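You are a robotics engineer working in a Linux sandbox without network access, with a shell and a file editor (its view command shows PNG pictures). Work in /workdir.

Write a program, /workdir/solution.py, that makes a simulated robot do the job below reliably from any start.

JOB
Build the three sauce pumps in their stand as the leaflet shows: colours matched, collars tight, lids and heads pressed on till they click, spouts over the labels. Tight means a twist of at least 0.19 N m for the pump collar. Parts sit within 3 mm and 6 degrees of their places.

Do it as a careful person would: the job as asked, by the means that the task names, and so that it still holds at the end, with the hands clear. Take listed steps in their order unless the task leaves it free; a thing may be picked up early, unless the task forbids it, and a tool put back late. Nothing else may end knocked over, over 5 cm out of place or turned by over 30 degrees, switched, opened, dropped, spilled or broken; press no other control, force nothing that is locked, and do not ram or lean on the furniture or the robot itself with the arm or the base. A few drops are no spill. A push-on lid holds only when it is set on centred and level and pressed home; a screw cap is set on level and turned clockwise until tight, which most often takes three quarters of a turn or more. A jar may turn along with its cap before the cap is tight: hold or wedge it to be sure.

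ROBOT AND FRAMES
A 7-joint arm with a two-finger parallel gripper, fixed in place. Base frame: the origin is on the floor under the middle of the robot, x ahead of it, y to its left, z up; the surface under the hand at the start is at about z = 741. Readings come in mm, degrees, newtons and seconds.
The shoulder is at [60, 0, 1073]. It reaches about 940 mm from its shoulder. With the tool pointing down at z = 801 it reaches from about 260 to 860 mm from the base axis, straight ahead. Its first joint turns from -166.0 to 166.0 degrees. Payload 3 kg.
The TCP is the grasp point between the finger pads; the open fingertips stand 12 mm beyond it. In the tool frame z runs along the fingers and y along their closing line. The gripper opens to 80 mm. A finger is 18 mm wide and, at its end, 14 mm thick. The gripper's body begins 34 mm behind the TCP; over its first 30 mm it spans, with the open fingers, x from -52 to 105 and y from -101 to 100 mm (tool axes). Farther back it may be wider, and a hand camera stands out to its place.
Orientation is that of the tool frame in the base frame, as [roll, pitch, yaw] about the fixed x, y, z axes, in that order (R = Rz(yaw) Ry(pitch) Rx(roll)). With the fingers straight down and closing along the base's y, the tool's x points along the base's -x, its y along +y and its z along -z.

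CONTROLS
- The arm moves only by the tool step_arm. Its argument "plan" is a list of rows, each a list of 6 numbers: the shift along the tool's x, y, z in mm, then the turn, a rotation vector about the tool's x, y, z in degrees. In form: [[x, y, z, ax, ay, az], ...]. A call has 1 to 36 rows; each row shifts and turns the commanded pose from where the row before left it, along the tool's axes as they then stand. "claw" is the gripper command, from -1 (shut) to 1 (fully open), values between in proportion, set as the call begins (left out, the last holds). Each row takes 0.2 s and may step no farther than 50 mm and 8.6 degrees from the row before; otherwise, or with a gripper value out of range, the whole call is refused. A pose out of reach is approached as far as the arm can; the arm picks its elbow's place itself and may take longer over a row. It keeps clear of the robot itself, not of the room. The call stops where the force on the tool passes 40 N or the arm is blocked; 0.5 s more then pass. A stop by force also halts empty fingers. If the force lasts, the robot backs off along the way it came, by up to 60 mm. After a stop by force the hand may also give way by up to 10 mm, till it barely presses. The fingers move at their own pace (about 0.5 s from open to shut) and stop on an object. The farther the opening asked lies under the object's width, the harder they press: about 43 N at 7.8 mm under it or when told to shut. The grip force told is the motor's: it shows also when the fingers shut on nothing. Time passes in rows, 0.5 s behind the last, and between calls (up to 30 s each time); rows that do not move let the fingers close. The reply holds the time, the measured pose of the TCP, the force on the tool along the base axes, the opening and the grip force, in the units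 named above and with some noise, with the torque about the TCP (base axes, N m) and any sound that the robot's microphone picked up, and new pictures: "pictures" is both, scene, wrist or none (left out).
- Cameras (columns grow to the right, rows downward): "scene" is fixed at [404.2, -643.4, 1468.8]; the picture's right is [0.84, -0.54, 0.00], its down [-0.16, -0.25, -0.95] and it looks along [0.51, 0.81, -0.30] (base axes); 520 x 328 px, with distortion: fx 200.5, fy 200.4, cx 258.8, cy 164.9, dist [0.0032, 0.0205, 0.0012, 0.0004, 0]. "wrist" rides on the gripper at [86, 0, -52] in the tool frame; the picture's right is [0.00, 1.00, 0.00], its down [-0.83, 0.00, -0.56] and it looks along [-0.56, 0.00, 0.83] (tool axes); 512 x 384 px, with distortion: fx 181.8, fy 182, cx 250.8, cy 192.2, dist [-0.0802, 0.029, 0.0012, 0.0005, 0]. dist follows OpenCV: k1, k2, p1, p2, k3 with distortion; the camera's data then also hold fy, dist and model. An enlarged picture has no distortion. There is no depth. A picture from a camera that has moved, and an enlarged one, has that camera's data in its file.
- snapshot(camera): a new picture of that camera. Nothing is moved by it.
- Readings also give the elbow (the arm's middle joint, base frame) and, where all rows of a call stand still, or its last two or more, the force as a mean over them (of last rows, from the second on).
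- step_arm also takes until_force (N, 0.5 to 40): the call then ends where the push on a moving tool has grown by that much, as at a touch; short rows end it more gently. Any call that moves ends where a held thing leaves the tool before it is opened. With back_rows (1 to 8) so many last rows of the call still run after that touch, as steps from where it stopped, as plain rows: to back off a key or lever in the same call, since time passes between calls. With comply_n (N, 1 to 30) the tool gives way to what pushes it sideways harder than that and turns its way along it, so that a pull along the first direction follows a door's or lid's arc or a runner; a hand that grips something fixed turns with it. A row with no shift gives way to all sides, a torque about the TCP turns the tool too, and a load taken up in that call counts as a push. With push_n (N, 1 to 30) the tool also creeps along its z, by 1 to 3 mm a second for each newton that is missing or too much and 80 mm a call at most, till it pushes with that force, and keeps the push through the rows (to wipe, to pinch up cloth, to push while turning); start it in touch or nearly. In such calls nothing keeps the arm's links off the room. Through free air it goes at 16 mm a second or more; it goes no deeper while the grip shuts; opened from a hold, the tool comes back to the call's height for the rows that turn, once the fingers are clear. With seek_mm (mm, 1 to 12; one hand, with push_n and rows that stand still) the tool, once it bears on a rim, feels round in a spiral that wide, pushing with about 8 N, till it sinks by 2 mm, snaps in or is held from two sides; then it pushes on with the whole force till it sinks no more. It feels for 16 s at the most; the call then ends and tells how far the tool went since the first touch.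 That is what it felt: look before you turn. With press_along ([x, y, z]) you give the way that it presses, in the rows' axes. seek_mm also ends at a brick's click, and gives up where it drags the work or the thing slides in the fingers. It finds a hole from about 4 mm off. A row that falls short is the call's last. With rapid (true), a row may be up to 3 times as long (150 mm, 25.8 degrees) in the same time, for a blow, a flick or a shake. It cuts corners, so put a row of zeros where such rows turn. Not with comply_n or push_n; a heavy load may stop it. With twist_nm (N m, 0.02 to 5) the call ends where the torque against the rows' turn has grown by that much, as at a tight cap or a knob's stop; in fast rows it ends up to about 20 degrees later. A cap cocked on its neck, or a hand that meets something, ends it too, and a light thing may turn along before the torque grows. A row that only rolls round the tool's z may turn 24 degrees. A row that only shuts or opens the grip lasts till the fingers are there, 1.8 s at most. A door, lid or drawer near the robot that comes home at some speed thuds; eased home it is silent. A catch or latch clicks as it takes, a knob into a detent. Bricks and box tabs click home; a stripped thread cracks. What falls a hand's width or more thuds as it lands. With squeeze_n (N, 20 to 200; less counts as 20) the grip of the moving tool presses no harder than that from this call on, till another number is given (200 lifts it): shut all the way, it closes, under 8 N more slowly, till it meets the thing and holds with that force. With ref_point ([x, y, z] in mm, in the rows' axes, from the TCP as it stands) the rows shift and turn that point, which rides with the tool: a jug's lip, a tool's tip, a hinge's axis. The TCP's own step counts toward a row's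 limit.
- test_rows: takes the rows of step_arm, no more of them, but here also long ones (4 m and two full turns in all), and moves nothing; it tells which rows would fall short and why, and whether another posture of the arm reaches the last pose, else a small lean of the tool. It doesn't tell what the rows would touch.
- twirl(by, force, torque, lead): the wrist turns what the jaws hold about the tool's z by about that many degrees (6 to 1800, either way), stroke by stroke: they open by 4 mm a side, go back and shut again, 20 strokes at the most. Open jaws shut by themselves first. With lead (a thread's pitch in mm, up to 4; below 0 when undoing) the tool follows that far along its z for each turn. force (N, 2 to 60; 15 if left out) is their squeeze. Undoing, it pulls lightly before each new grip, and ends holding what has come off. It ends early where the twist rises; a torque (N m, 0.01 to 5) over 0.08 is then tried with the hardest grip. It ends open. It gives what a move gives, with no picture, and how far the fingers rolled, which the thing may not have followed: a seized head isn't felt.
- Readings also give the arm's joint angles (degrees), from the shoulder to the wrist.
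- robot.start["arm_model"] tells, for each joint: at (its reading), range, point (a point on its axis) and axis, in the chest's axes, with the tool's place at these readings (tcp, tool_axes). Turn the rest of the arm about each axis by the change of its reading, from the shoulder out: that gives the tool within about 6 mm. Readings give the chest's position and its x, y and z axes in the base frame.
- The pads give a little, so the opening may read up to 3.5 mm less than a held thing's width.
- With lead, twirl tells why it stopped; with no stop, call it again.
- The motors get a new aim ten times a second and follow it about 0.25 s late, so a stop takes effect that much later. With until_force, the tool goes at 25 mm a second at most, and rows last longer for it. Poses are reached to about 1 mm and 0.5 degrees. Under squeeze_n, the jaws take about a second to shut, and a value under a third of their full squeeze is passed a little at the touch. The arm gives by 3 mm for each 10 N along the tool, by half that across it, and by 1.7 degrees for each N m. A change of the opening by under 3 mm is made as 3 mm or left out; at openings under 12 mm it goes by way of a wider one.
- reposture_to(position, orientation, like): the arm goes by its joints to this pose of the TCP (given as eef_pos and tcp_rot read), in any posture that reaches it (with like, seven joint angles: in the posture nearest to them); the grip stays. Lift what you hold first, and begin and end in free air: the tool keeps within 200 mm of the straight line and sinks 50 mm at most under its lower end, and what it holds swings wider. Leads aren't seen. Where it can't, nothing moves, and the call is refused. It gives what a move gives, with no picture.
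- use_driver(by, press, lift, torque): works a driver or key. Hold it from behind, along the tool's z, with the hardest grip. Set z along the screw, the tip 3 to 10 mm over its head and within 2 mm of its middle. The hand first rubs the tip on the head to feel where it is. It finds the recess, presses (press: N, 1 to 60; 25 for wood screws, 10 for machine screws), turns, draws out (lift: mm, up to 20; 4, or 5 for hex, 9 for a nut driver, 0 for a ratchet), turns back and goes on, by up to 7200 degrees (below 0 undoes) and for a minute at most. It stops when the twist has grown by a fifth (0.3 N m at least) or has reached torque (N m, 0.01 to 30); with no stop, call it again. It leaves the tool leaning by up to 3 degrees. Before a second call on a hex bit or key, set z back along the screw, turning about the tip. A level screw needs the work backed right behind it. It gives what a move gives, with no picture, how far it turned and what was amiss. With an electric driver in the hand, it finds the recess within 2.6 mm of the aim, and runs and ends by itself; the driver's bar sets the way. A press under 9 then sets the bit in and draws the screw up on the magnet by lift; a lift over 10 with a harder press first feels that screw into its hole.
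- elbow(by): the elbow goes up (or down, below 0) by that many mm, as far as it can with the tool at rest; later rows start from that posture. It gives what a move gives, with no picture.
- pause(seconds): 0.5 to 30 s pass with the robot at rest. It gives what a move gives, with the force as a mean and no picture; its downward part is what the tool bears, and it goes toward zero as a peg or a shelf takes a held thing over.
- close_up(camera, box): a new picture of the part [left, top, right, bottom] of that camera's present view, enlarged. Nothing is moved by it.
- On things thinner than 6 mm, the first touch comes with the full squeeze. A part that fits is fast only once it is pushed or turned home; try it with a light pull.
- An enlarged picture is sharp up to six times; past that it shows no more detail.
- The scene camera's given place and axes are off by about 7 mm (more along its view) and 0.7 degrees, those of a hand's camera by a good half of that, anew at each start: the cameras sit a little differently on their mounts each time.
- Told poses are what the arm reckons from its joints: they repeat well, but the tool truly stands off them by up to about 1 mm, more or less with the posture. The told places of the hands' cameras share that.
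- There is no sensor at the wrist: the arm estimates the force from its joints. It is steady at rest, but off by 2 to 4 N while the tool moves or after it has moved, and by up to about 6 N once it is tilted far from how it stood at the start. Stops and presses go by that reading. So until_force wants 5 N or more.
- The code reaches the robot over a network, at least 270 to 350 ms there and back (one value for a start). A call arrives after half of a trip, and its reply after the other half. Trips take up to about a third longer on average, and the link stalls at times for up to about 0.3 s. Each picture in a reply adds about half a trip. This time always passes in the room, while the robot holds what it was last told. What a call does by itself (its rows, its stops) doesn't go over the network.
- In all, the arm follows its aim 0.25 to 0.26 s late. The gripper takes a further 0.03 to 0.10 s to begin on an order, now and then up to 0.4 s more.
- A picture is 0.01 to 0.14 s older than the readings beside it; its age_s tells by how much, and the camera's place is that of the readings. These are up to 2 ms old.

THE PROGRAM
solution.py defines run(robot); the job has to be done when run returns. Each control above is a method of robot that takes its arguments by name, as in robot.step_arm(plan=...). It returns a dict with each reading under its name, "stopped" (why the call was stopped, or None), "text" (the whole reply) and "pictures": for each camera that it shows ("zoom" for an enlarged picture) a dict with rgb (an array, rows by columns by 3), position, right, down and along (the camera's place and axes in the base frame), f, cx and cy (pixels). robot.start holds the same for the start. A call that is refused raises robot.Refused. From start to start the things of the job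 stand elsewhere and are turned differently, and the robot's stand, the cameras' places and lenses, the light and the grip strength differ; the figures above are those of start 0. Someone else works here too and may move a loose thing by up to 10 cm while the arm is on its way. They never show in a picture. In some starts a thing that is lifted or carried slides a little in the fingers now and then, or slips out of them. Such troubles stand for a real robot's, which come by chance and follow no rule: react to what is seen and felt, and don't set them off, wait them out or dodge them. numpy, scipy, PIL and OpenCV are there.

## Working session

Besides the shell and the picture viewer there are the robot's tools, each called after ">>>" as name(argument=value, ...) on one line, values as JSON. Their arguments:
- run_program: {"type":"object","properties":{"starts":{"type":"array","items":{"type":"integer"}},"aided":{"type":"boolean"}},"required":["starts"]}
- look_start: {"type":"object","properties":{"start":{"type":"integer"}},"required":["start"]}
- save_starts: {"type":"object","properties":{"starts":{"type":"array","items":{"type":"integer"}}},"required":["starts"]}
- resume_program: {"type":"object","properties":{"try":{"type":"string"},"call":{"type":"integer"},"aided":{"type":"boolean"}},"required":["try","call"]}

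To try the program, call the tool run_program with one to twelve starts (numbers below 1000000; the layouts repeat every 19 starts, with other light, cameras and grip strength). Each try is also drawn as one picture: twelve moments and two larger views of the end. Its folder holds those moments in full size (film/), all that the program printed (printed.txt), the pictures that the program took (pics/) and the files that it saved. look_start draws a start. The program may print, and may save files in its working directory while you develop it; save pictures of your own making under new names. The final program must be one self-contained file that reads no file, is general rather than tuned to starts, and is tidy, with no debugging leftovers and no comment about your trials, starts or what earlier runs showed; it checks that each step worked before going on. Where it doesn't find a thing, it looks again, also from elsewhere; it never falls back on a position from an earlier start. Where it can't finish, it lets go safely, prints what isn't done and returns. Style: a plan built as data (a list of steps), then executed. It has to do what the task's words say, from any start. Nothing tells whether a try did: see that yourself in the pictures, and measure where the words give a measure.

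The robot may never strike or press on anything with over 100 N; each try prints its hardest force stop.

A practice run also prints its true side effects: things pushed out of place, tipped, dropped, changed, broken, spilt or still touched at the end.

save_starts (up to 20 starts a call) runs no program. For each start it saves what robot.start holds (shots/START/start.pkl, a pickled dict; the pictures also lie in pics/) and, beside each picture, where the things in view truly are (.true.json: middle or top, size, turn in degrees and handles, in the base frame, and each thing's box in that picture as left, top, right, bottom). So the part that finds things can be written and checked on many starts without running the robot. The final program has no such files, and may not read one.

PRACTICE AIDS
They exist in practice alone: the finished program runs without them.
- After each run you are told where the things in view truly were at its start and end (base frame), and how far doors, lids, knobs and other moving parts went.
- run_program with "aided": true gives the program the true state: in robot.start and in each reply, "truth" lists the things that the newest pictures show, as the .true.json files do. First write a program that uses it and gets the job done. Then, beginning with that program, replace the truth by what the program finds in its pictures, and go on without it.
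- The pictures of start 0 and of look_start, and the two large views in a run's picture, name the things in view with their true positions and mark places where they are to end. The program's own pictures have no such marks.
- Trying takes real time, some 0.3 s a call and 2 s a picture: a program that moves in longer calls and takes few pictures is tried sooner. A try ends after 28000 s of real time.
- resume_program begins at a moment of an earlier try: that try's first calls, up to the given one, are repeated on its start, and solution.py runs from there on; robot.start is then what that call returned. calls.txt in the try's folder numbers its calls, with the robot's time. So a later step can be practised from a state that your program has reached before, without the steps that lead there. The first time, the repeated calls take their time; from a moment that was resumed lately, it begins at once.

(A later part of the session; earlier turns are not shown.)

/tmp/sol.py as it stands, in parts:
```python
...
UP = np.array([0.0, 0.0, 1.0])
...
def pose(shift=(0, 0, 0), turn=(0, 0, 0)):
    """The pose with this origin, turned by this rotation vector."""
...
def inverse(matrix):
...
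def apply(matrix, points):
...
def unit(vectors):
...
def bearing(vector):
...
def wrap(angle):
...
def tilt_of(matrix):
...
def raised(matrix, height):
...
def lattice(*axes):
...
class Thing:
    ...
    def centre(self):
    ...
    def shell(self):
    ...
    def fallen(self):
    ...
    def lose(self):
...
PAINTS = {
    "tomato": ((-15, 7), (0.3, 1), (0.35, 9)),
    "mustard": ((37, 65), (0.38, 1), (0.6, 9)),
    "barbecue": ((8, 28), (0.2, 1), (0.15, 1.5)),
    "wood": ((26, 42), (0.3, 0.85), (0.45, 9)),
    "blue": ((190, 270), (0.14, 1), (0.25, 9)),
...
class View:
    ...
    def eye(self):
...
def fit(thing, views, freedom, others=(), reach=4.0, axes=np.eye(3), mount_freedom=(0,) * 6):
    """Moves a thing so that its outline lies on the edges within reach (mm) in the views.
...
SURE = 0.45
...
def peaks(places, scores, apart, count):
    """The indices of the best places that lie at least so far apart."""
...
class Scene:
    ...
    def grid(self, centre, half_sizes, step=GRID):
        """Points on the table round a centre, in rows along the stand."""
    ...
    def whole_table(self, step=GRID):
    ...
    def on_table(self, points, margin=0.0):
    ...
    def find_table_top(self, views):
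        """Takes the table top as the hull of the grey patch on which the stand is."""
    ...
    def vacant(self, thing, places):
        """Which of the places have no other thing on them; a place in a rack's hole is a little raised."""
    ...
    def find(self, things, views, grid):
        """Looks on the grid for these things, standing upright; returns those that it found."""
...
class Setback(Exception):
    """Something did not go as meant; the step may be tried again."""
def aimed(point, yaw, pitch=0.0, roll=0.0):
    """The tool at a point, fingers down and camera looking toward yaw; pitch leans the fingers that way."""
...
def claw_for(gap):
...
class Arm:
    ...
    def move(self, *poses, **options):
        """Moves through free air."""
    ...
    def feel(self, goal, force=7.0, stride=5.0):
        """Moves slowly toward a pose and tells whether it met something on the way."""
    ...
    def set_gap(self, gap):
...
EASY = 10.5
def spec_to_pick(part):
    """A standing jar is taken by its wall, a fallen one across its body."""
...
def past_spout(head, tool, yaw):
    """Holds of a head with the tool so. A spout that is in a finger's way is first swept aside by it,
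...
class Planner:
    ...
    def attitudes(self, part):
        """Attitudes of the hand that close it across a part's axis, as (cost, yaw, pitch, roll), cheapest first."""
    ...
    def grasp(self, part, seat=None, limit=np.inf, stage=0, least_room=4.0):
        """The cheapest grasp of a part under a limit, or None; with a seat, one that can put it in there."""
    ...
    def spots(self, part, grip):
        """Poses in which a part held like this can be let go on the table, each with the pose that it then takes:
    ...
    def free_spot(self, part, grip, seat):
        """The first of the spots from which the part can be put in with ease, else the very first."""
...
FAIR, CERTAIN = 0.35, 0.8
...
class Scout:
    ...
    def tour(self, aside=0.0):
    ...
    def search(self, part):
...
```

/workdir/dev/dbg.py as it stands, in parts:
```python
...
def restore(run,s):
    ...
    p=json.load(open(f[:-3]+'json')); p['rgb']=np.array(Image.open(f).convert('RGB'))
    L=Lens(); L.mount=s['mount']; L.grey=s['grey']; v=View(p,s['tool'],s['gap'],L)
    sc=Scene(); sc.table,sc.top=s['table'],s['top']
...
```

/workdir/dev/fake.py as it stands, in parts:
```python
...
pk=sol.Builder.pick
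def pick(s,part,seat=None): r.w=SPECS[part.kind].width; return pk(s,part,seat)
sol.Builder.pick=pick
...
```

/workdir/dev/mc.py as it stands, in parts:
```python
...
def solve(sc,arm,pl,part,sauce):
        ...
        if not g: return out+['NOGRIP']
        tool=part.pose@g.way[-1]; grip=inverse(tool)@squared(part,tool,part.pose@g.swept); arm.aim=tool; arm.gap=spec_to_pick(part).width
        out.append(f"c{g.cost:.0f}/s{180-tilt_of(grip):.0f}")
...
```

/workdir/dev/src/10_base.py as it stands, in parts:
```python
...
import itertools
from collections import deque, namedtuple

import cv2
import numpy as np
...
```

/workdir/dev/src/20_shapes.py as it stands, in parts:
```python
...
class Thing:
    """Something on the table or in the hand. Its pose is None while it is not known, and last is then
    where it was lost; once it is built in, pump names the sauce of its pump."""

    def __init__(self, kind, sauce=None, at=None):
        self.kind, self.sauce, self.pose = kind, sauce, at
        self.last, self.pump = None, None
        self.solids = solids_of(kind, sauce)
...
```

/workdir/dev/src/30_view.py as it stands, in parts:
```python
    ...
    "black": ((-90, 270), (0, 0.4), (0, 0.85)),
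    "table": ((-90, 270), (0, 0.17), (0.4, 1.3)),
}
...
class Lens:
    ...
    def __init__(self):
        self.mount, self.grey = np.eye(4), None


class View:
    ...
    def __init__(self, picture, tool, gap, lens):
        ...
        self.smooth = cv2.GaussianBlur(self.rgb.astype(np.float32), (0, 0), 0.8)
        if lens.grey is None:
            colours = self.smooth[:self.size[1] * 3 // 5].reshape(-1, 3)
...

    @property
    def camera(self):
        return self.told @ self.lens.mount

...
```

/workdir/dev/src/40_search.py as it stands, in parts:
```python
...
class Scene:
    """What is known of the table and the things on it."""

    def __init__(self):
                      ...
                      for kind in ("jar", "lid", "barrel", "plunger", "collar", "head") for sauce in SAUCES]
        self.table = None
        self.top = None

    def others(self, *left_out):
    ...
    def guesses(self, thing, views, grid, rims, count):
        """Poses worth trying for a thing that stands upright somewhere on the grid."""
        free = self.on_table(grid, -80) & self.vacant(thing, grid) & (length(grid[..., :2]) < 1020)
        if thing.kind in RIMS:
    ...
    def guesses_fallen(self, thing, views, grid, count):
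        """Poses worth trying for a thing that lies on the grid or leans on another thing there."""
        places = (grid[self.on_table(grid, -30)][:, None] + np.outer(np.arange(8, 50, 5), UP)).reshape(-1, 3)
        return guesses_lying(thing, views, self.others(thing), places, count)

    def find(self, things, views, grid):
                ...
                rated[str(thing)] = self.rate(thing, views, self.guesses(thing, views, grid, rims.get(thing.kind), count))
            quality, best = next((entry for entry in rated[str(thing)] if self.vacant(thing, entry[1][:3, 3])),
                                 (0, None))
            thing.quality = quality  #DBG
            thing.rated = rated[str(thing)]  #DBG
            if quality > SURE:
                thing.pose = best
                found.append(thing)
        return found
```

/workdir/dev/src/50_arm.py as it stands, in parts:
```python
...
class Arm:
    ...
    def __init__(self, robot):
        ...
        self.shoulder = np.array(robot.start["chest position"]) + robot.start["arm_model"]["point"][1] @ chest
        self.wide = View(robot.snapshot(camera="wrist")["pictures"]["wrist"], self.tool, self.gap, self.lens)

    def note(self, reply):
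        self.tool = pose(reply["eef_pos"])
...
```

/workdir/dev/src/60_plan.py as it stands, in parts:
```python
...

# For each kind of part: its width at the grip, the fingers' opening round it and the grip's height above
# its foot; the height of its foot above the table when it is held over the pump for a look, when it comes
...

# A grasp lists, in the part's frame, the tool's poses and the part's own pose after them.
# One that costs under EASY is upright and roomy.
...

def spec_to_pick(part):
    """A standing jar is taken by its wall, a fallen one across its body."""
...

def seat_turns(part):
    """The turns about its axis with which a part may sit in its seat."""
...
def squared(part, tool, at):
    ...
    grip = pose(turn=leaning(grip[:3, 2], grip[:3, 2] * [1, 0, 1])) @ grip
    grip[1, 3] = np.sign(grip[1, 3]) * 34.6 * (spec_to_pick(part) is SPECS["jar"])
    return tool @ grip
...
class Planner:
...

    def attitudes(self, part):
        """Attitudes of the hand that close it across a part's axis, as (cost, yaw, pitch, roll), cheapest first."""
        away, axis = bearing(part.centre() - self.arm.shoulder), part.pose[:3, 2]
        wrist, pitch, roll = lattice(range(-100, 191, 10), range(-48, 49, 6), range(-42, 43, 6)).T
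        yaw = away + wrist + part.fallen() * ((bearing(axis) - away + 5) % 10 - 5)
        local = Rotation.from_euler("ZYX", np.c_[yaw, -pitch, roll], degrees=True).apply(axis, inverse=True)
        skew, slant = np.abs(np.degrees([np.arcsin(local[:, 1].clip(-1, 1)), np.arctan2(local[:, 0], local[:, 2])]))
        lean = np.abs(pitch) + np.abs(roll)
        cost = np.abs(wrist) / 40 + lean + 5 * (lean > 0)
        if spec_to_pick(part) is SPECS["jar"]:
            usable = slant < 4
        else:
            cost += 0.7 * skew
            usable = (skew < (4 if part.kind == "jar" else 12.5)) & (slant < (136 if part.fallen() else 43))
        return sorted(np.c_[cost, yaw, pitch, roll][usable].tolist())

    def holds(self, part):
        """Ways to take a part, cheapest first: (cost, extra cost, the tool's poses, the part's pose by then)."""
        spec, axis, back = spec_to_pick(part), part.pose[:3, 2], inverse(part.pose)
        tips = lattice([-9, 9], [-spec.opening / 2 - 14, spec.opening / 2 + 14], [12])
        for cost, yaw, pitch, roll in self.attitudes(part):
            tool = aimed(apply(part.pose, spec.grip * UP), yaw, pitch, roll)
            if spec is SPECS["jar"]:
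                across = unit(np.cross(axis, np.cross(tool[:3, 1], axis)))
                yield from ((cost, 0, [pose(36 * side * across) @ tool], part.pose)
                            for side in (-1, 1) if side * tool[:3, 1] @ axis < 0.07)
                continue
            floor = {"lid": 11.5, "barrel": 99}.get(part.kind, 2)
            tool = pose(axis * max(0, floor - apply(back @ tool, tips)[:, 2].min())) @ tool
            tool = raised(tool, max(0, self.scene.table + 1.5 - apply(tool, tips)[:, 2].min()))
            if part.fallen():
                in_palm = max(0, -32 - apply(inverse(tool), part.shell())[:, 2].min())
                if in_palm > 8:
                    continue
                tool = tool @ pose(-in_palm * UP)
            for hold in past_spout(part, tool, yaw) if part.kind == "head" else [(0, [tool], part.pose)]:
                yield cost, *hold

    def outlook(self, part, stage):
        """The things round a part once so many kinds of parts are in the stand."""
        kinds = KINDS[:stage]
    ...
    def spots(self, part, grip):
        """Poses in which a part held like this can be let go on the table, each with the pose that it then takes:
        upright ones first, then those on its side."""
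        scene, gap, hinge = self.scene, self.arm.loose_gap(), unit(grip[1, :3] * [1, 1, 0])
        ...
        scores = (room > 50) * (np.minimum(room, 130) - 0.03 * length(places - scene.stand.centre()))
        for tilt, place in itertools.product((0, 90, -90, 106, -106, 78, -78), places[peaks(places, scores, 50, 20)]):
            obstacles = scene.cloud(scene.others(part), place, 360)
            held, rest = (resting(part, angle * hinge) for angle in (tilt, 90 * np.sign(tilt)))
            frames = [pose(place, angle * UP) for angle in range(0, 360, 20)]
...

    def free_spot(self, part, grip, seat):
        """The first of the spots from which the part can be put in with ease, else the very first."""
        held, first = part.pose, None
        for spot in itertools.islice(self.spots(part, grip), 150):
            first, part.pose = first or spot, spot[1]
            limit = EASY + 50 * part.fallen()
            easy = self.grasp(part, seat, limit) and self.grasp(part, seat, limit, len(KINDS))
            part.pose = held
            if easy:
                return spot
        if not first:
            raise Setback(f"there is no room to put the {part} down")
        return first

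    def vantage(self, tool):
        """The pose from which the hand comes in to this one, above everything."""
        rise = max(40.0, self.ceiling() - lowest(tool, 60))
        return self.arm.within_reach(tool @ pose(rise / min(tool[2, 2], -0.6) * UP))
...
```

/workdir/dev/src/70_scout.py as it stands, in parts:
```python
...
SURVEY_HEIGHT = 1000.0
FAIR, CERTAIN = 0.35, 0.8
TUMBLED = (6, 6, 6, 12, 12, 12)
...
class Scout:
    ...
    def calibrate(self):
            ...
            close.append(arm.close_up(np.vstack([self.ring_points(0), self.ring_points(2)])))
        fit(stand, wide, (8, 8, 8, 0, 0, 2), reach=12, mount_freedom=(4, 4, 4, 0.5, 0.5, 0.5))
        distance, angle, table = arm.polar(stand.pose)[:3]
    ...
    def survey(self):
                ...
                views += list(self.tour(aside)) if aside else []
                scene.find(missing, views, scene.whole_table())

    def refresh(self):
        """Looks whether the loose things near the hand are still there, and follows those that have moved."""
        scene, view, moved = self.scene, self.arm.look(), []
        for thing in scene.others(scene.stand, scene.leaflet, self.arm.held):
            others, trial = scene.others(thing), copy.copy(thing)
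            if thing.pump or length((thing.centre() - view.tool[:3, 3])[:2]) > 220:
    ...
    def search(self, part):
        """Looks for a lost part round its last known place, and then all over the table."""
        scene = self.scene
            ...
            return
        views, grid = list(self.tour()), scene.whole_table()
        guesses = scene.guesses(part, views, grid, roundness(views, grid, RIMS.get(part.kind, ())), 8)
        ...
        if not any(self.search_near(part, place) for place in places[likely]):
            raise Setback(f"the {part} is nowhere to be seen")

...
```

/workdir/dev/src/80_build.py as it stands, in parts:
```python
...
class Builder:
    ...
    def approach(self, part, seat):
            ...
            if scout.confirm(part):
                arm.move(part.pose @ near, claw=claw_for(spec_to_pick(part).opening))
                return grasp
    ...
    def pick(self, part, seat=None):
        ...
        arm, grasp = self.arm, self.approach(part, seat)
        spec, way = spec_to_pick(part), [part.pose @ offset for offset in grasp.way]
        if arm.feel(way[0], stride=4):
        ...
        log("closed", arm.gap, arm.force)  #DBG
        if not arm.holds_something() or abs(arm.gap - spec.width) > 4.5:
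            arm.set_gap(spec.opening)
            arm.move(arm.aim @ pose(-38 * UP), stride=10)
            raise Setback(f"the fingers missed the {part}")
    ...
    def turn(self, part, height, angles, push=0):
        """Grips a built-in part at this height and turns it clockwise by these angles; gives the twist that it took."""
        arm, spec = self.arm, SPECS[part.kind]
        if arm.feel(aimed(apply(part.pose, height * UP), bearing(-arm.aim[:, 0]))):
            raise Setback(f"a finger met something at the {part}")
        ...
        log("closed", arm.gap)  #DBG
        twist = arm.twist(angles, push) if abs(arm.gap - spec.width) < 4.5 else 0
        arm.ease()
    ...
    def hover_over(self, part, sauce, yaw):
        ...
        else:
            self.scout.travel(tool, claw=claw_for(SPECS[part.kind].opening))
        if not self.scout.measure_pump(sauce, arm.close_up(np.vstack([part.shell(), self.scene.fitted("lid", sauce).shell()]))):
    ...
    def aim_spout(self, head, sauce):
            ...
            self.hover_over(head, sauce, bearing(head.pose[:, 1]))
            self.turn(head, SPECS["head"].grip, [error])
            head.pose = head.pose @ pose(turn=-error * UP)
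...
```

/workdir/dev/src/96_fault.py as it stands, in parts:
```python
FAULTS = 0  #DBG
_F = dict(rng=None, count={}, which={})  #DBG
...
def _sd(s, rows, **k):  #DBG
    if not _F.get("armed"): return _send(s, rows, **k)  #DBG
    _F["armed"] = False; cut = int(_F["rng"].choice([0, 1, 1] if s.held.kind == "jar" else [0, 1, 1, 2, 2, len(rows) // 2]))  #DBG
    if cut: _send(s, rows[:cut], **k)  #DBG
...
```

```bash
cd /workdir/dev && cp -r src src_025 && cat > p.py <<'EOF'
from ed import *
sub('"table": ((-90, 270), (0, 0.17), (0.4, 1.3))','"table": ((-90, 270), (0, 0.13), (0.6, 1.35))')
sub('''        self.mount, self.grey = np.eye(4), None
''','''        self.mount, self.grey = np.eye(4), np.full(3, 100, np.float32)

    def balance(self, views):
        """Takes the usual dull colour in these views as the table's."""
        colours = np.vstack([view.smooth[:view.size[1] * 3 // 5].reshape(-1, 3) for view in views])
        top = colours.max(1)
        dull = colours[(colours.min(1) > 0.68 * top) & (top > 45) & (top < 175)]
        self.grey = np.median(dull if len(dull) else colours, 0)
        for view in views:
            view.paints = self.paints_in(view.smooth)

    def paints_in(self, image):
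        """For each pixel, one bit for each paint that it may show."""
        hsv = cv2.cvtColor(image / self.grey, cv2.COLOR_RGB2HSV)
        hsv[..., 0] = wrap(hsv[..., 0] - 90) + 90
        return sum(cv2.inRange(hsv, *zip(*ranges)) & (1 << bit) for bit, ranges in enumerate(PAINTS.values()))
''')
between('        if lens.grey is None:','\n    @property\n    def camera','        self.paints = lens.paints_in(self.smooth)\n')
sub('''["wrist"], self.tool, self.gap, self.lens)
''','''["wrist"], self.tool, self.gap, self.lens)
        self.lens.balance([self.wide])
''')
sub('''        fit(stand, wide, (8, 8, 8, 0, 0, 2), reach=12''','''        arm.lens.balance(wide)
        fit(stand, wide, (8, 8, 8, 0, 0, 2), reach=12''')
# verification of doubtful finds
sub('''            thing.quality = quality  #DBG
''','')
sub('''            quality, best = next((entry for entry in rated[str(thing)] if self.vacant(thing, entry[1][:3, 3])),
                                 (0, None))
''','''            thing.quality, best = next((entry for entry in rated[str(thing)] if self.vacant(thing, entry[1][:3, 3])),
                                       (0, None))
''')
sub('''            if quality > SURE:
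                thing.pose = best
''','''            if thing.quality > SURE:
                thing.pose = best
''')
sub('''    where it was lost; once it is built in, pump names the sauce of its pump."""''','''    where it was lost; quality tells how clearly it was found; once it is built in, pump names its pump's sauce."""''')
sub('self.last, self.pump = None, None','self.last, self.quality, self.pump = None, 0, None')
sub('''                scene.find(missing, views, scene.whole_table())
''','''                scene.find(missing, views, scene.whole_table())
        for part in scene.parts:
            if part.pose is not None and part.quality < CLEAR:
                part.lose()
                with suppress(Setback):
                    self.search(part)
''')
sub('FAIR, CERTAIN = 0.35, 0.8','FAIR, CLEAR, CERTAIN = 0.35, 0.62, 0.8')
sub('from collections import deque, namedtuple\n','from collections import deque, namedtuple\nfrom contextlib import suppress\n')
sub('''        """Looks for a lost part round its last known place, and then all over the table."""''','''        """Looks for a lost part round its last known place, and then all over the table: after each miss
        from other places and farther out."""''')
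sub('''        views, grid = list(self.tour()), scene.whole_table()''','''        views, grid = list(self.tour((0, 12, -12)[scene.misses % 3])), scene.whole_table()''')
sub('''            raise Setback(f"the {part} is nowhere to be seen")''','''            scene.misses += 1
            raise Setback(f"the {part} is nowhere to be seen")''')
sub('''        self.table = None
        self.top = None
''','''        self.table, self.top, self.misses = None, None, 0
''')
sub('''    """What is known of the table and the things on it."""''','''    """What is known of the things on the table, of its height and of the outline of its top."""''')
sub('self.on_table(grid, -80) &','self.on_table(grid, -80 * (1 + self.misses)) &')
sub('''        places = (grid[self.on_table(grid, -30)][:, None] + np.outer(np.arange(8, 50, 5), UP)).reshape(-1, 3)
''','''        places = grid[self.on_table(grid, -30 * (1 + self.misses))]
        places = (places[:, None] + np.outer(np.arange(8, 50, 5), UP)).reshape(-1, 3)
''')
# fallen head, end to end
between('# For each kind of part: its width','# A grasp lists','''# For each kind of part: the height of its foot above the table when it is held over the pump for a look, when
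# it comes to the narrowest passage and when it is in; how far above its seat it may stop; what it goes onto.
Spec = namedtuple("Spec", "hover narrows seat slack onto")
SPECS = {
    "jar": Spec(72, 47, 6, 4, "stand"),
    "lid": Spec(129, 101, 95, 3.7, "jar"),
    "barrel": Spec(138, 67, 16, 12, "lid"),
    "plunger": Spec(147, 129, 72, 6, "barrel"),
    "collar": Spec(201, 134, 108, 10, "plunger"),
    "head": Spec(192, 165.5, 155, 9, "plunger"),
}
KINDS = list(SPECS)

# Where a part is gripped: its width there, the fingers' opening round it, the height above its foot and the
# distance from its axis. A standing jar is taken by its wall, a fallen one across its body, and a fallen
# head from its back to the tip of its spout.
Pinch = namedtuple("Pinch", "width opening height aside", defaults=[0])
PINCHES = {
    "jar": Pinch(4, 28, 82, 35.5), "lid": Pinch(31, 48, 23.5), "barrel": Pinch(31, 48, 111),
    "plunger": Pinch(12, 28, 75), "collar": Pinch(41, 56, 21), "head": Pinch(29, 44, 15),
}
FALLEN_JAR, FALLEN_HEAD = Pinch(75, 80, 87), Pinch(75, 80, 12, 22.8)

''')
between('def spec_to_pick(part):','def seat_turns','''def pinch_for(part):
    if part.fallen() and part.kind == "jar":
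        return FALLEN_JAR
    if part.fallen() and part.kind == "head" and abs(part.pose[2, 1]) < 0.45:
        return FALLEN_HEAD
    return PINCHES[part.kind]


''')
sub('grip[1, 3] = np.sign(grip[1, 3]) * 34.6 * (spec_to_pick(part) is SPECS["jar"])','grip[1, 3] = np.sign(grip[1, 3]) * pinch_for(part).aside')
between('    def attitudes(self, part):','    def outlook','''    def attitudes(self, part):
        """Attitudes of the hand that close it across a part's axis, as (cost, yaw, pitch, roll), cheapest first."""
        away, axis, pinch = bearing(part.centre() - self.arm.shoulder), part.pose[:3, 2], pinch_for(part)
        along = bearing(part.pose[:, 1]) + 90 if pinch is FALLEN_HEAD else bearing(axis)
        wrist, pitch, roll = lattice(range(-100, 191, 10), range(-48, 49, 6), range(-42, 43, 6)).T
        yaw = away + wrist + part.fallen() * ((along - away + 5) % 10 - 5)
        local = Rotation.from_euler("ZYX", np.c_[yaw, -pitch, roll], degrees=True).apply(axis, inverse=True)
        skew, slant = np.abs(np.degrees([np.arcsin(local[:, 1].clip(-1, 1)), np.arctan2(local[:, 0], local[:, 2])]))
        lean = np.abs(pitch) + np.abs(roll)
        cost = np.abs(wrist) / 40 + lean + 5 * (lean > 0) + 0.7 * skew * (pinch is not PINCHES["jar"])
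        if pinch is PINCHES["jar"]:
            usable = slant < 4
        elif pinch is FALLEN_HEAD:
            usable = (np.abs(wrap(2 * (yaw - along))) < 1) & (roll == 0) & (slant < 136)
        else:
            usable = (skew < (4 if pinch is FALLEN_JAR else 12.5)) & (slant < (136 if part.fallen() else 43))
        return sorted(np.c_[cost, yaw, pitch, roll][usable].tolist())

    def holds(self, part):
        """Ways to take a part, cheapest first: (cost, extra cost, the tool's poses, the part's pose by then)."""
        pinch, axis, back = pinch_for(part), part.pose[:3, 2], inverse(part.pose)
        tips = lattice([-9, 9], [-pinch.opening / 2 - 14, pinch.opening / 2 + 14], [12])
        point = apply(part.pose, (0, -pinch.aside * (pinch is FALLEN_HEAD), pinch.height))
        for cost, yaw, pitch, roll in self.attitudes(part):
            tool = aimed(point, yaw, pitch, roll)
            if pinch is PINCHES["jar"]:
                across = unit(np.cross(axis, np.cross(tool[:3, 1], axis)))
                yield from ((cost, 0, [pose(pinch.aside * side * across) @ tool], part.pose)
                            for side in (-1, 1) if side * tool[:3, 1] @ axis < 0.07)
                continue
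            floor = {"lid": 11.5, "barrel": 99}.get(part.kind, 2 - 6 * part.fallen())
            tool = pose(axis * max(0, floor - apply(back @ tool, tips)[:, 2].min())) @ tool
            tool = raised(tool, max(0, self.scene.table + 1.5 - apply(tool, tips)[:, 2].min()))
            if part.fallen():
                in_palm = max(0, -32 - apply(inverse(tool), part.shell())[:, 2].min())
                if in_palm > 8:
                    continue
                tool = tool @ pose(-in_palm * UP)
            for hold in past_spout(part, tool, yaw) if pinch is PINCHES["head"] else [(0, [tool], part.pose)]:
                yield cost, *hold

''')
sub('claw_for(spec_to_pick(part).opening)','claw_for(pinch_for(part).opening)')
sub('''spec, way = spec_to_pick(part), [''','''pinch, way = pinch_for(part), [''')
sub('''abs(arm.gap - spec.width) > 4.5:
            arm.set_gap(spec.opening)''','''abs(arm.gap - pinch.width) > 4.5:
            arm.set_gap(pinch.opening)''')
sub('''        arm, spec = self.arm, SPECS[part.kind]
        if arm.feel(aimed''','''        arm, pinch = self.arm, PINCHES[part.kind]
        if arm.feel(aimed''')
sub('abs(arm.gap - spec.width) < 4.5','abs(arm.gap - pinch.width) < 4.5')
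sub('''        arm.set_gap(spec.opening)
        arm.move(raised(arm.aim, 25)''','''        arm.set_gap(pinch.opening)
        arm.move(raised(arm.aim, 25)''')
sub('claw_for(SPECS[part.kind].opening)','claw_for(PINCHES[part.kind].opening)')
sub('SPECS["head"].grip','PINCHES["head"].height')
EOF
python3 p.py && sh mk.sh; sed -i 's/spec_to_pick/pinch_for/' mc.py; sed -i 's/SPECS\[part.kind\].width/pinch_for(part).width/' fake.py; sed -i "s/L.grey=s\['grey'\]/L.grey=np.float32(s['grey'])/" dbg.py; python3 fake.py 15; python3 mc.py 19 head:90 head:180
```

```text
1911 solution.py
raceback (most recent call last):
  File "/tmp/sol.py", line 1889, in run
    try: _run(_Robot(robot))  #DBG
         ~~~~^^^^^^^^^^^^^^^
  File "/tmp/sol.py", line 1834, in run
    undone = execute(builder, make_plan(builder.planner))
                              ~~~~~~~~~^^^^^^^^^^^^^^^^^
  File "/tmp/sol.py", line 1788, in make_plan
    early = [(planner.stage_to_move(part), part) for part in parts]
              ~~~~~~~~~~~~~~~~~~~~~^^^^^^
  File "/tmp/sol.py", line 1180, in stage_to_move
    in_turn = self.trouble(part, turn)
  File "/tmp/sol.py", line 1169, in trouble
    grasp = part.pose is not None and self.grasp(part, seat, 80, stage)
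                                      ~~~~~~~~~~^^^^^^^^^^^^^^^^^^^^^^^
  File "/tmp/sol.py", line 1138, in grasp
    opening, best = spec_to_pick(part).opening, None
                    ^^^^^^^^^^^^
NameError: name 'spec_to_pick' is not defined

0 1Traceback (most recent call last):
  File "/workdir/dev/mc.py", line 38, in <module>
    r=solve(sc,arm,pl,part,sauce); res.append(r[-1]+str(len(r)-1))
  File "/workdir/dev/mc.py", line 23, in solve
    g=pl.best_grasp(part,seat) if hasattr(pl,'best_grasp') else (pl.grasp(part,seat,50+30*part.fallen()) or pl.grasp(part))
      ~~~~~~~~~~~~~^^^^^^^^^^^
  File "/tmp/sol.py", line 1163, in best_grasp
    return (self.grasp(part, seat, 50 + 30 * part.fallen()) or self.grasp(part, limit=70)
            ~~~~~~~~~~^^^^^^^^^^^^^^^^^^^^^^^^^^^^^^^^^^^^^
  File "/tmp/sol.py", line 1138, in grasp
    opening, best = spec_to_pick(part).opening, None
                    ^^^^^^^^^^^^
NameError: name 'spec_to_pick' is not defined
```

```bash
cd /workdir/dev && sed -i 's/spec_to_pick/pinch_for/; s/Pinch(4, 28, 82, 35.5)/Pinch(4, 28, 82, 35)/' src/60_plan.py && sh mk.sh; grep -n "spec\.\(width\|opening\|grip\)" solution.py ../solution.py 2>/dev/null; python3 fake.py 15; python3 mc.py 19 head:90 head:180; python3 t27.py 1
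```

```text
1911 solution.py
The three pumps are built.
1804 447
    0 815 -43 NOGRIP;    1 634 100 c2/s90 c0/s90 c0/s90 c0/s90 LOOP;    2 592 44 NOGRIP;    4 731 -65 NOGRIP;    5 534 -171 c31/s90 c55/s48 c48/s48 c48/s48 LOOP;    6 402 -37 c55/s114 c1/s90 c0/s90 c0/s90 LOOP;    7 450 -3 c0/s90 c48/s48 c48/s48 c48/s48 LOOP;    8 355 139 c71/s48 c48/s48 c48/s48 c48/s48 LOOP;    9 521 -102 NOGRIP;    10 450 -91 c2/s90 c0/s90 c0/s90 c0/s90 LOOP;    11 467 -179 c1/s90 c50/s48 c49/s48 c49/s48 LOOP;    13 449 -102 c2/s90 c52/s48 c47/s48 c47/s48 LOOP;    14 446 -147 c9/s90 c58/s48 c49/s48 c49/s48 LOOP;    15 865 119 NOGRIP;    16 495 64 NOGRIP;    17 468 151 c1/s90 c0/s90 c0/s90 c0/s90 LOOP;    18 425 11 c0/s90 c48/s48 c48/s48 c48/s48 LOOP;
 head:90 {'LOOP4': 11, 'NOGRIP0': 6, 'ok2': 2} 74s
    0 815 -43 NOGRIP;    1 634 100 NOGRIP;    2 593 44 NOGRIP;    3 401 149 NOGRIP;    4 731 -65 NOGRIP;    5 533 -171 NOGRIP;    6 403 -37 NOGRIP;    7 451 -3 NOGRIP;    8 355 139 NOGRIP;    9 520 -101 NOGRIP;    10 450 -91 NOGRIP;    11 466 -179 NOGRIP;    12 558 23 NOGRIP;    13 448 -102 NOGRIP;    14 449 27 NOGRIP;    15 881 27 NOGRIP;    16 462 -73 NOGRIP;    17 541 44 NOGRIP;    18 369 -19 NOGRIP;
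 head:180 {'NOGRIP0': 19} 2s
```

View /workdir/v/a.png

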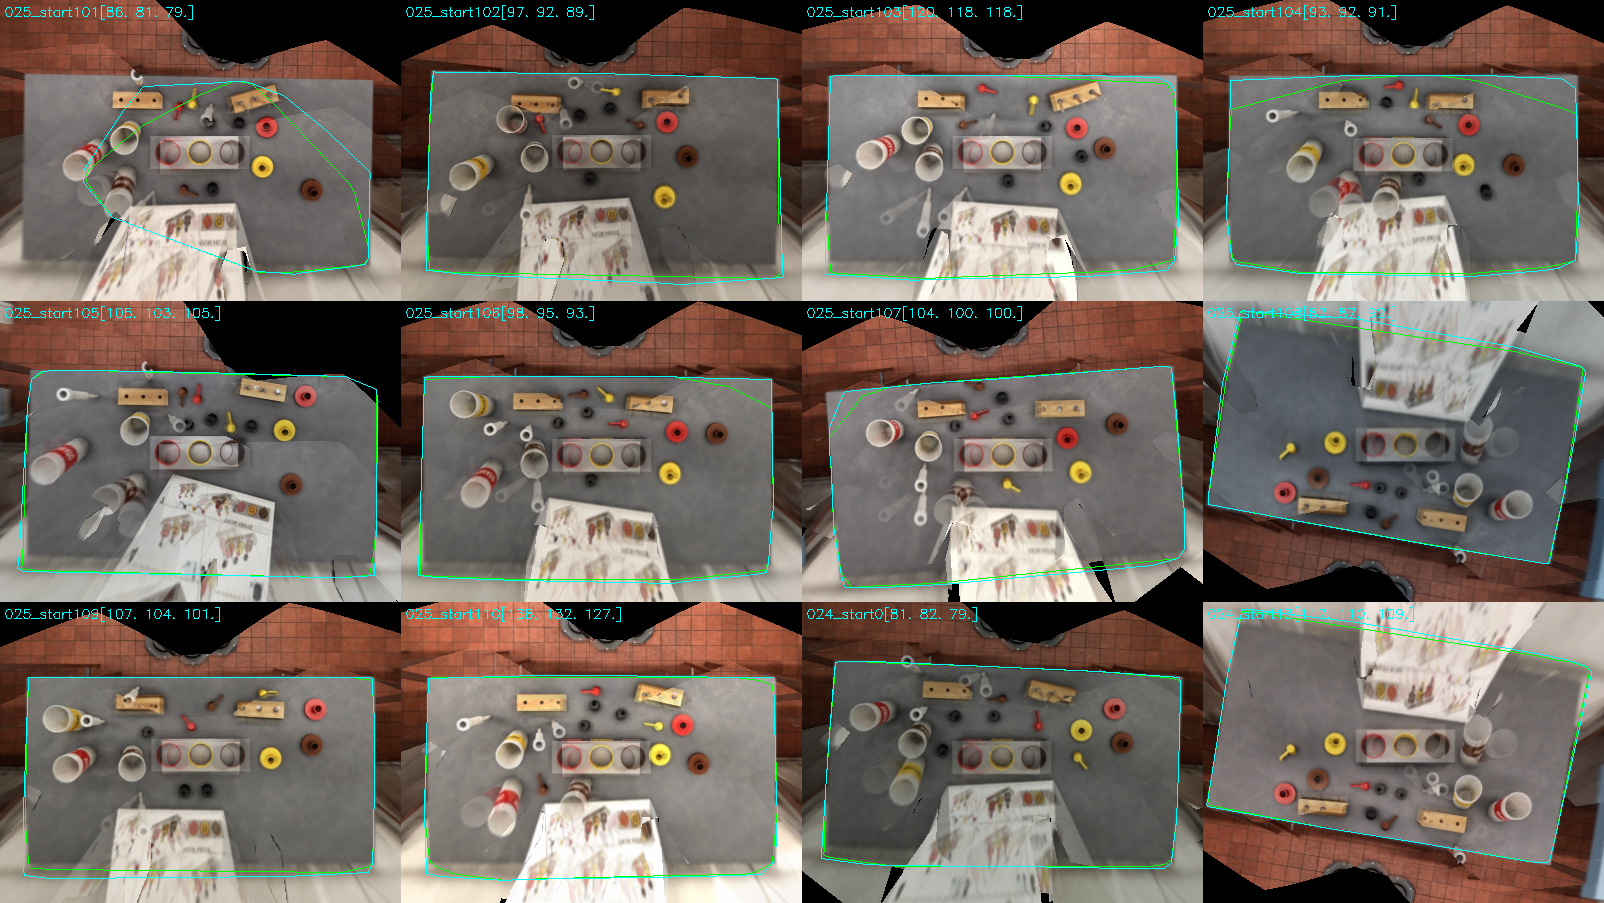

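```bash
cd /workdir/dev && cat > p.py <<'EOF'
from ed import *
sub('''        cost = np.abs(wrist) / 40 + lean + 5 * (lean > 0) + 0.7 * skew * (pinch is not PINCHES["jar"])
        if pinch is PINCHES["jar"]:
            usable = slant < 4
        elif pinch is FALLEN_HEAD:
            usable = (np.abs(wrap(2 * (yaw - along))) < 1) & (roll == 0) & (slant < 136)
        else:
            usable = (skew < (4 if pinch is FALLEN_JAR else 12.5)) & (slant < (136 if part.fallen() else 43))
''','''        cost = np.abs(wrist) / 40 + 0.7 * skew * (pinch is not PINCHES["jar"])
        cost += 0.3 * lean + 0.5 * np.maximum(slant - 45, 0) if part.fallen() else lean + 5 * (lean > 0)
        if pinch is PINCHES["jar"]:
            usable = slant < 4
        elif pinch is FALLEN_HEAD:
            usable = (np.abs(wrap(2 * (yaw - along))) < 1) & (roll == 0)
        else:
            usable = (skew < (4 if pinch is FALLEN_JAR else 12.5)) & (part.fallen() | (slant < 43))
''')
sub('''        return (self.grasp(part, seat, 50 + 30 * part.fallen()) or self.grasp(part, limit=70)
                or self.grasp(part, least_room=0.5))''','''        return self.grasp(part, seat, 50) or self.grasp(part, limit=70) or self.grasp(part, least_room=0.5)''')
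sub('limit = EASY + 50 * part.fallen()','limit = EASY + 15 * part.fallen()')
sub('''        upright ones first, then those on its side."""''','''        upright ones first, then those on its side. A squat part settles into these from quite a tilt."""''')
sub('''        for tilt, place in itertools.product((0, 90, -90, 106, -106, 78, -78), places[peaks(places, scores, 50, 20)]):''',
'''        tilts = (15, 30, 90, 106, 118) if part.middle[2] < 20 else (90, 106, 78)
        tilts = [0] + [side * tilt for tilt in tilts for side in (1, -1)] + [180]
        for tilt, place in itertools.product(tilts, places[peaks(places, scores, 50, 20)]):''')
sub('(tilt, 90 * np.sign(tilt))','(tilt, 90 * round(tilt / 90))')
sub('''cut = int(_F["rng"].choice([0, 1, 1] if s.held.kind == "jar" else [0, 1, 1, 2, 2, len(rows) // 2]))''','''cut = int(_F["rng"].integers(len(rows)))''')
EOF
python3 p.py && sh mk.sh; (python3 mc.py 19 head:90 head:180 collar:90 collar:180 > /tmp/m1.txt &); python3 mc.py 19 jar:90 jar:180 barrel:90 plunger:90; python3 - <<'EOF'
from t26 import *
import os
for d in sorted(glob.glob('/workdir/runs/02[145]_*')):
    V,sc=survey_views(os.path.basename(d)); a=cv2.contourArea(sc.top); V[0].lens.balance(V[:6]); 
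    for v in V: v.paints=v.lens.paints_in(v.smooth)
    sc.find_table_top(V); print(d[-3:],f"{a/1e4:.0f}>{cv2.contourArea(sc.top)/1e4:.0f}",end=' ')
EOF
sleep 30; cat /tmp/m1.txt
```

```text
1913 solution.py
    0 937 -85 NOGRIP;    6 791 -10 NOGRIP;    10 911 50 NOGRIP;    16 901 -101 NOGRIP;
 jar:90 {'NOGRIP0': 4, 'ok1': 1, 'ok2': 13} 10s
    0 937 -86 NOGRIP;    1 644 -74 NOGRIP;    2 781 -46 NOGRIP;    3 831 160 NOGRIP;    4 810 -134 NOGRIP;    5 653 -119 NOGRIP;    6 616 -7 NOGRIP;    7 729 -121 NOGRIP;    8 753 -74 NOGRIP;    9 789 113 NOGRIP;    10 698 51 NOGRIP;    11 723 117 NOGRIP;    12 690 101 NOGRIP;    13 868 118 NOGRIP;    14 704 113 NOGRIP;    15 831 100 NOGRIP;    16 748 10 NOGRIP;    17 887 -113 NOGRIP;    18 784 73 NOGRIP;
 jar:180 {'NOGRIP0': 19} 5s

 barrel:90 {'ok1': 4, 'ok2': 14} 17s
    3 448 64 NOGRIP;    10 343 92 NOGRIP;    17 293 82 NOGRIP;
 plunger:90 {'NOGRIP0': 3, 'ok1': 7, 'ok2': 9} 17s
rt1 107>112 t10 109>113 t11 108>112 t12 111>114 t14 94>113 t15 113>115 t16 108>113 t18 114>110 rt5 111>112 rt7 113>117 rt8 113>115 rt9 110>115 rt0 110>112 t13 113>117 t17 106>110 rt2 102>112 rt4 111>114 rt6 109>111 101 55>114 102 112>103 103 109>113 104 101>114 105 112>112 106 110>116 107 107>113 108 113>116 109 107>110 110 110>112 
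```

```bash
cd /workdir/dev && cat /tmp/m1.txt; cat > p.py <<'EOF'
from ed import *
sub('(4 if pinch is FALLEN_JAR else 12.5)','(4 if part.kind == "jar" else 12.5)')
sub('''        return FALLEN_JAR
''','''        return FALLEN_JAR if tilt_of(part.pose) < 135 else FALLEN_JAR._replace(height=8)
''')
EOF
sleep 100; cat /tmp/m1.txt; python3 p.py; sh mk.sh; python3 mc.py 19 jar:180; cat /tmp/m1.txt
```

```text
    0 815 -43 NOGRIP;    1 634 100 c25/s84 c19/s72 c19/s72 c19/s72 LOOP;    2 592 44 NOGRIP;    4 731 -65 NOGRIP;    6 402 -37 c68/s114 c20/s72 c19/s72 c19/s72 LOOP;    9 521 -102 NOGRIP;    15 865 119 NOGRIP;    16 495 64 NOGRIP;
 head:90 {'LOOP4': 2, 'NOGRIP0': 6, 'ok2': 6, 'ok3': 5} 40s
    0 815 -43 NOGRIP;    1 634 100 c64/s150 c63/s150 c63/s150 c63/s150 LOOP;    2 593 44 NOGRIP;    4 731 -65 NOGRIP;    5 533 -171 c101/s168 c63/s156 c63/s156 c63/s156 LOOP;    7 451 -3 c66/s168 c63/s156 c63/s156 c63/s156 LOOP;    9 520 -101 NOGRIP;    15 881 27 NOGRIP;    17 541 44 NOGRIP;
 head:180 {'LOOP4': 3, 'NOGRIP0': 6, 'ok3': 8, 'ok4': 2} 66s
    7 683 -88 NOGRIP;
 collar:90 {'NOGRIP0': 1, 'ok1': 8, 'ok2': 10} 15s

 collar:180 {'ok2': 10, 'ok3': 9} 59s
1913 solution.py
    0 937 -86 NOGRIP;
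 jar:180 {'NOGRIP0': 1, 'ok2': 17, 'ok3': 1} 19s
    0 815 -43 NOGRIP;    1 634 100 c25/s84 c19/s72 c19/s72 c19/s72 LOOP;    2 592 44 NOGRIP;    4 731 -65 NOGRIP;    6 402 -37 c68/s114 c20/s72 c19/s72 c19/s72 LOOP;    9 521 -102 NOGRIP;    15 865 119 NOGRIP;    16 495 64 NOGRIP;
 head:90 {'LOOP4': 2, 'NOGRIP0': 6, 'ok2': 6, 'ok3': 5} 40s
    0 815 -43 NOGRIP;    1 634 100 c64/s150 c63/s150 c63/s150 c63/s150 LOOP;    2 593 44 NOGRIP;    4 731 -65 NOGRIP;    5 533 -171 c101/s168 c63/s156 c63/s156 c63/s156 LOOP;    7 451 -3 c66/s168 c63/s156 c63/s156 c63/s156 LOOP;    9 520 -101 NOGRIP;    15 881 27 NOGRIP;    17 541 44 NOGRIP;
 head:180 {'LOOP4': 3, 'NOGRIP0': 6, 'ok3': 8, 'ok4': 2} 66s
    7 683 -88 NOGRIP;
 collar:90 {'NOGRIP0': 1, 'ok1': 8, 'ok2': 10} 15s

 collar:180 {'ok2': 10, 'ok3': 9} 59s
```

```bash
cd /workdir/dev && cat > p.py <<'EOF'
from ed import *
between('    def free_spot(self','    def vantage','''    def free_spot(self, part, grip, seat):
        """The first of the spots from which the part can be put in with ease, else the one where it is gripped best."""
        held, best, least = part.pose, None, np.inf
        for spot in itertools.islice(self.spots(part, grip), 150):
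            part.pose = spot[1]
            limit, grasp = EASY + 15 * part.fallen(), self.grasp(part, limit=least)
            easy = self.grasp(part, seat, limit) and self.grasp(part, seat, limit, len(KINDS))
            part.pose = held
            if easy:
                return spot
            if grasp:
                best, least = spot, grasp.cost - 1
        if not best:
            raise Setback(f"there is no room to put the {part} down")
        return best

''')
sub('0.5 * np.maximum(slant - 45, 0)','0.6 * np.maximum(slant - 45, 0)')
sub('self.grasp(part, limit=70) or','self.grasp(part, limit=80) or')
EOF
python3 p.py; sh mk.sh; (python3 mc.py 19 head:180 > /tmp/m1.txt &) ; python3 mc.py 19 head:90 jar:90; sleep 40; cat /tmp/m1.txt
```

```text
1915 solution.py
    0 815 -43 NOGRIP;    2 592 44 NOGRIP;    4 731 -65 NOGRIP;    9 521 -102 NOGRIP;    15 865 119 NOGRIP;    16 495 64 NOGRIP;
 head:90 {'NOGRIP0': 6, 'ok2': 7, 'ok3': 6} 23s
    0 937 -85 NOGRIP;    6 791 -10 NOGRIP;    10 911 50 NOGRIP;    16 901 -101 NOGRIP;
 jar:90 {'NOGRIP0': 4, 'ok1': 1, 'ok2': 13} 10s
    0 815 -43 NOGRIP;    2 593 44 NOGRIP;    4 731 -65 NOGRIP;    9 520 -101 NOGRIP;    15 881 27 NOGRIP;    17 541 44 NOGRIP;
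 head:180 {'NOGRIP0': 6, 'ok3': 9, 'ok4': 4} 64s
```

```bash
cd /workdir/dev && sed -i 's/^FAULTS = 0/FAULTS = 3/' src/96_fault.py && sh mk.sh && python3 fake.py 3
```

```text
1915 solution.py
The three pumps are built.
1624 432
```

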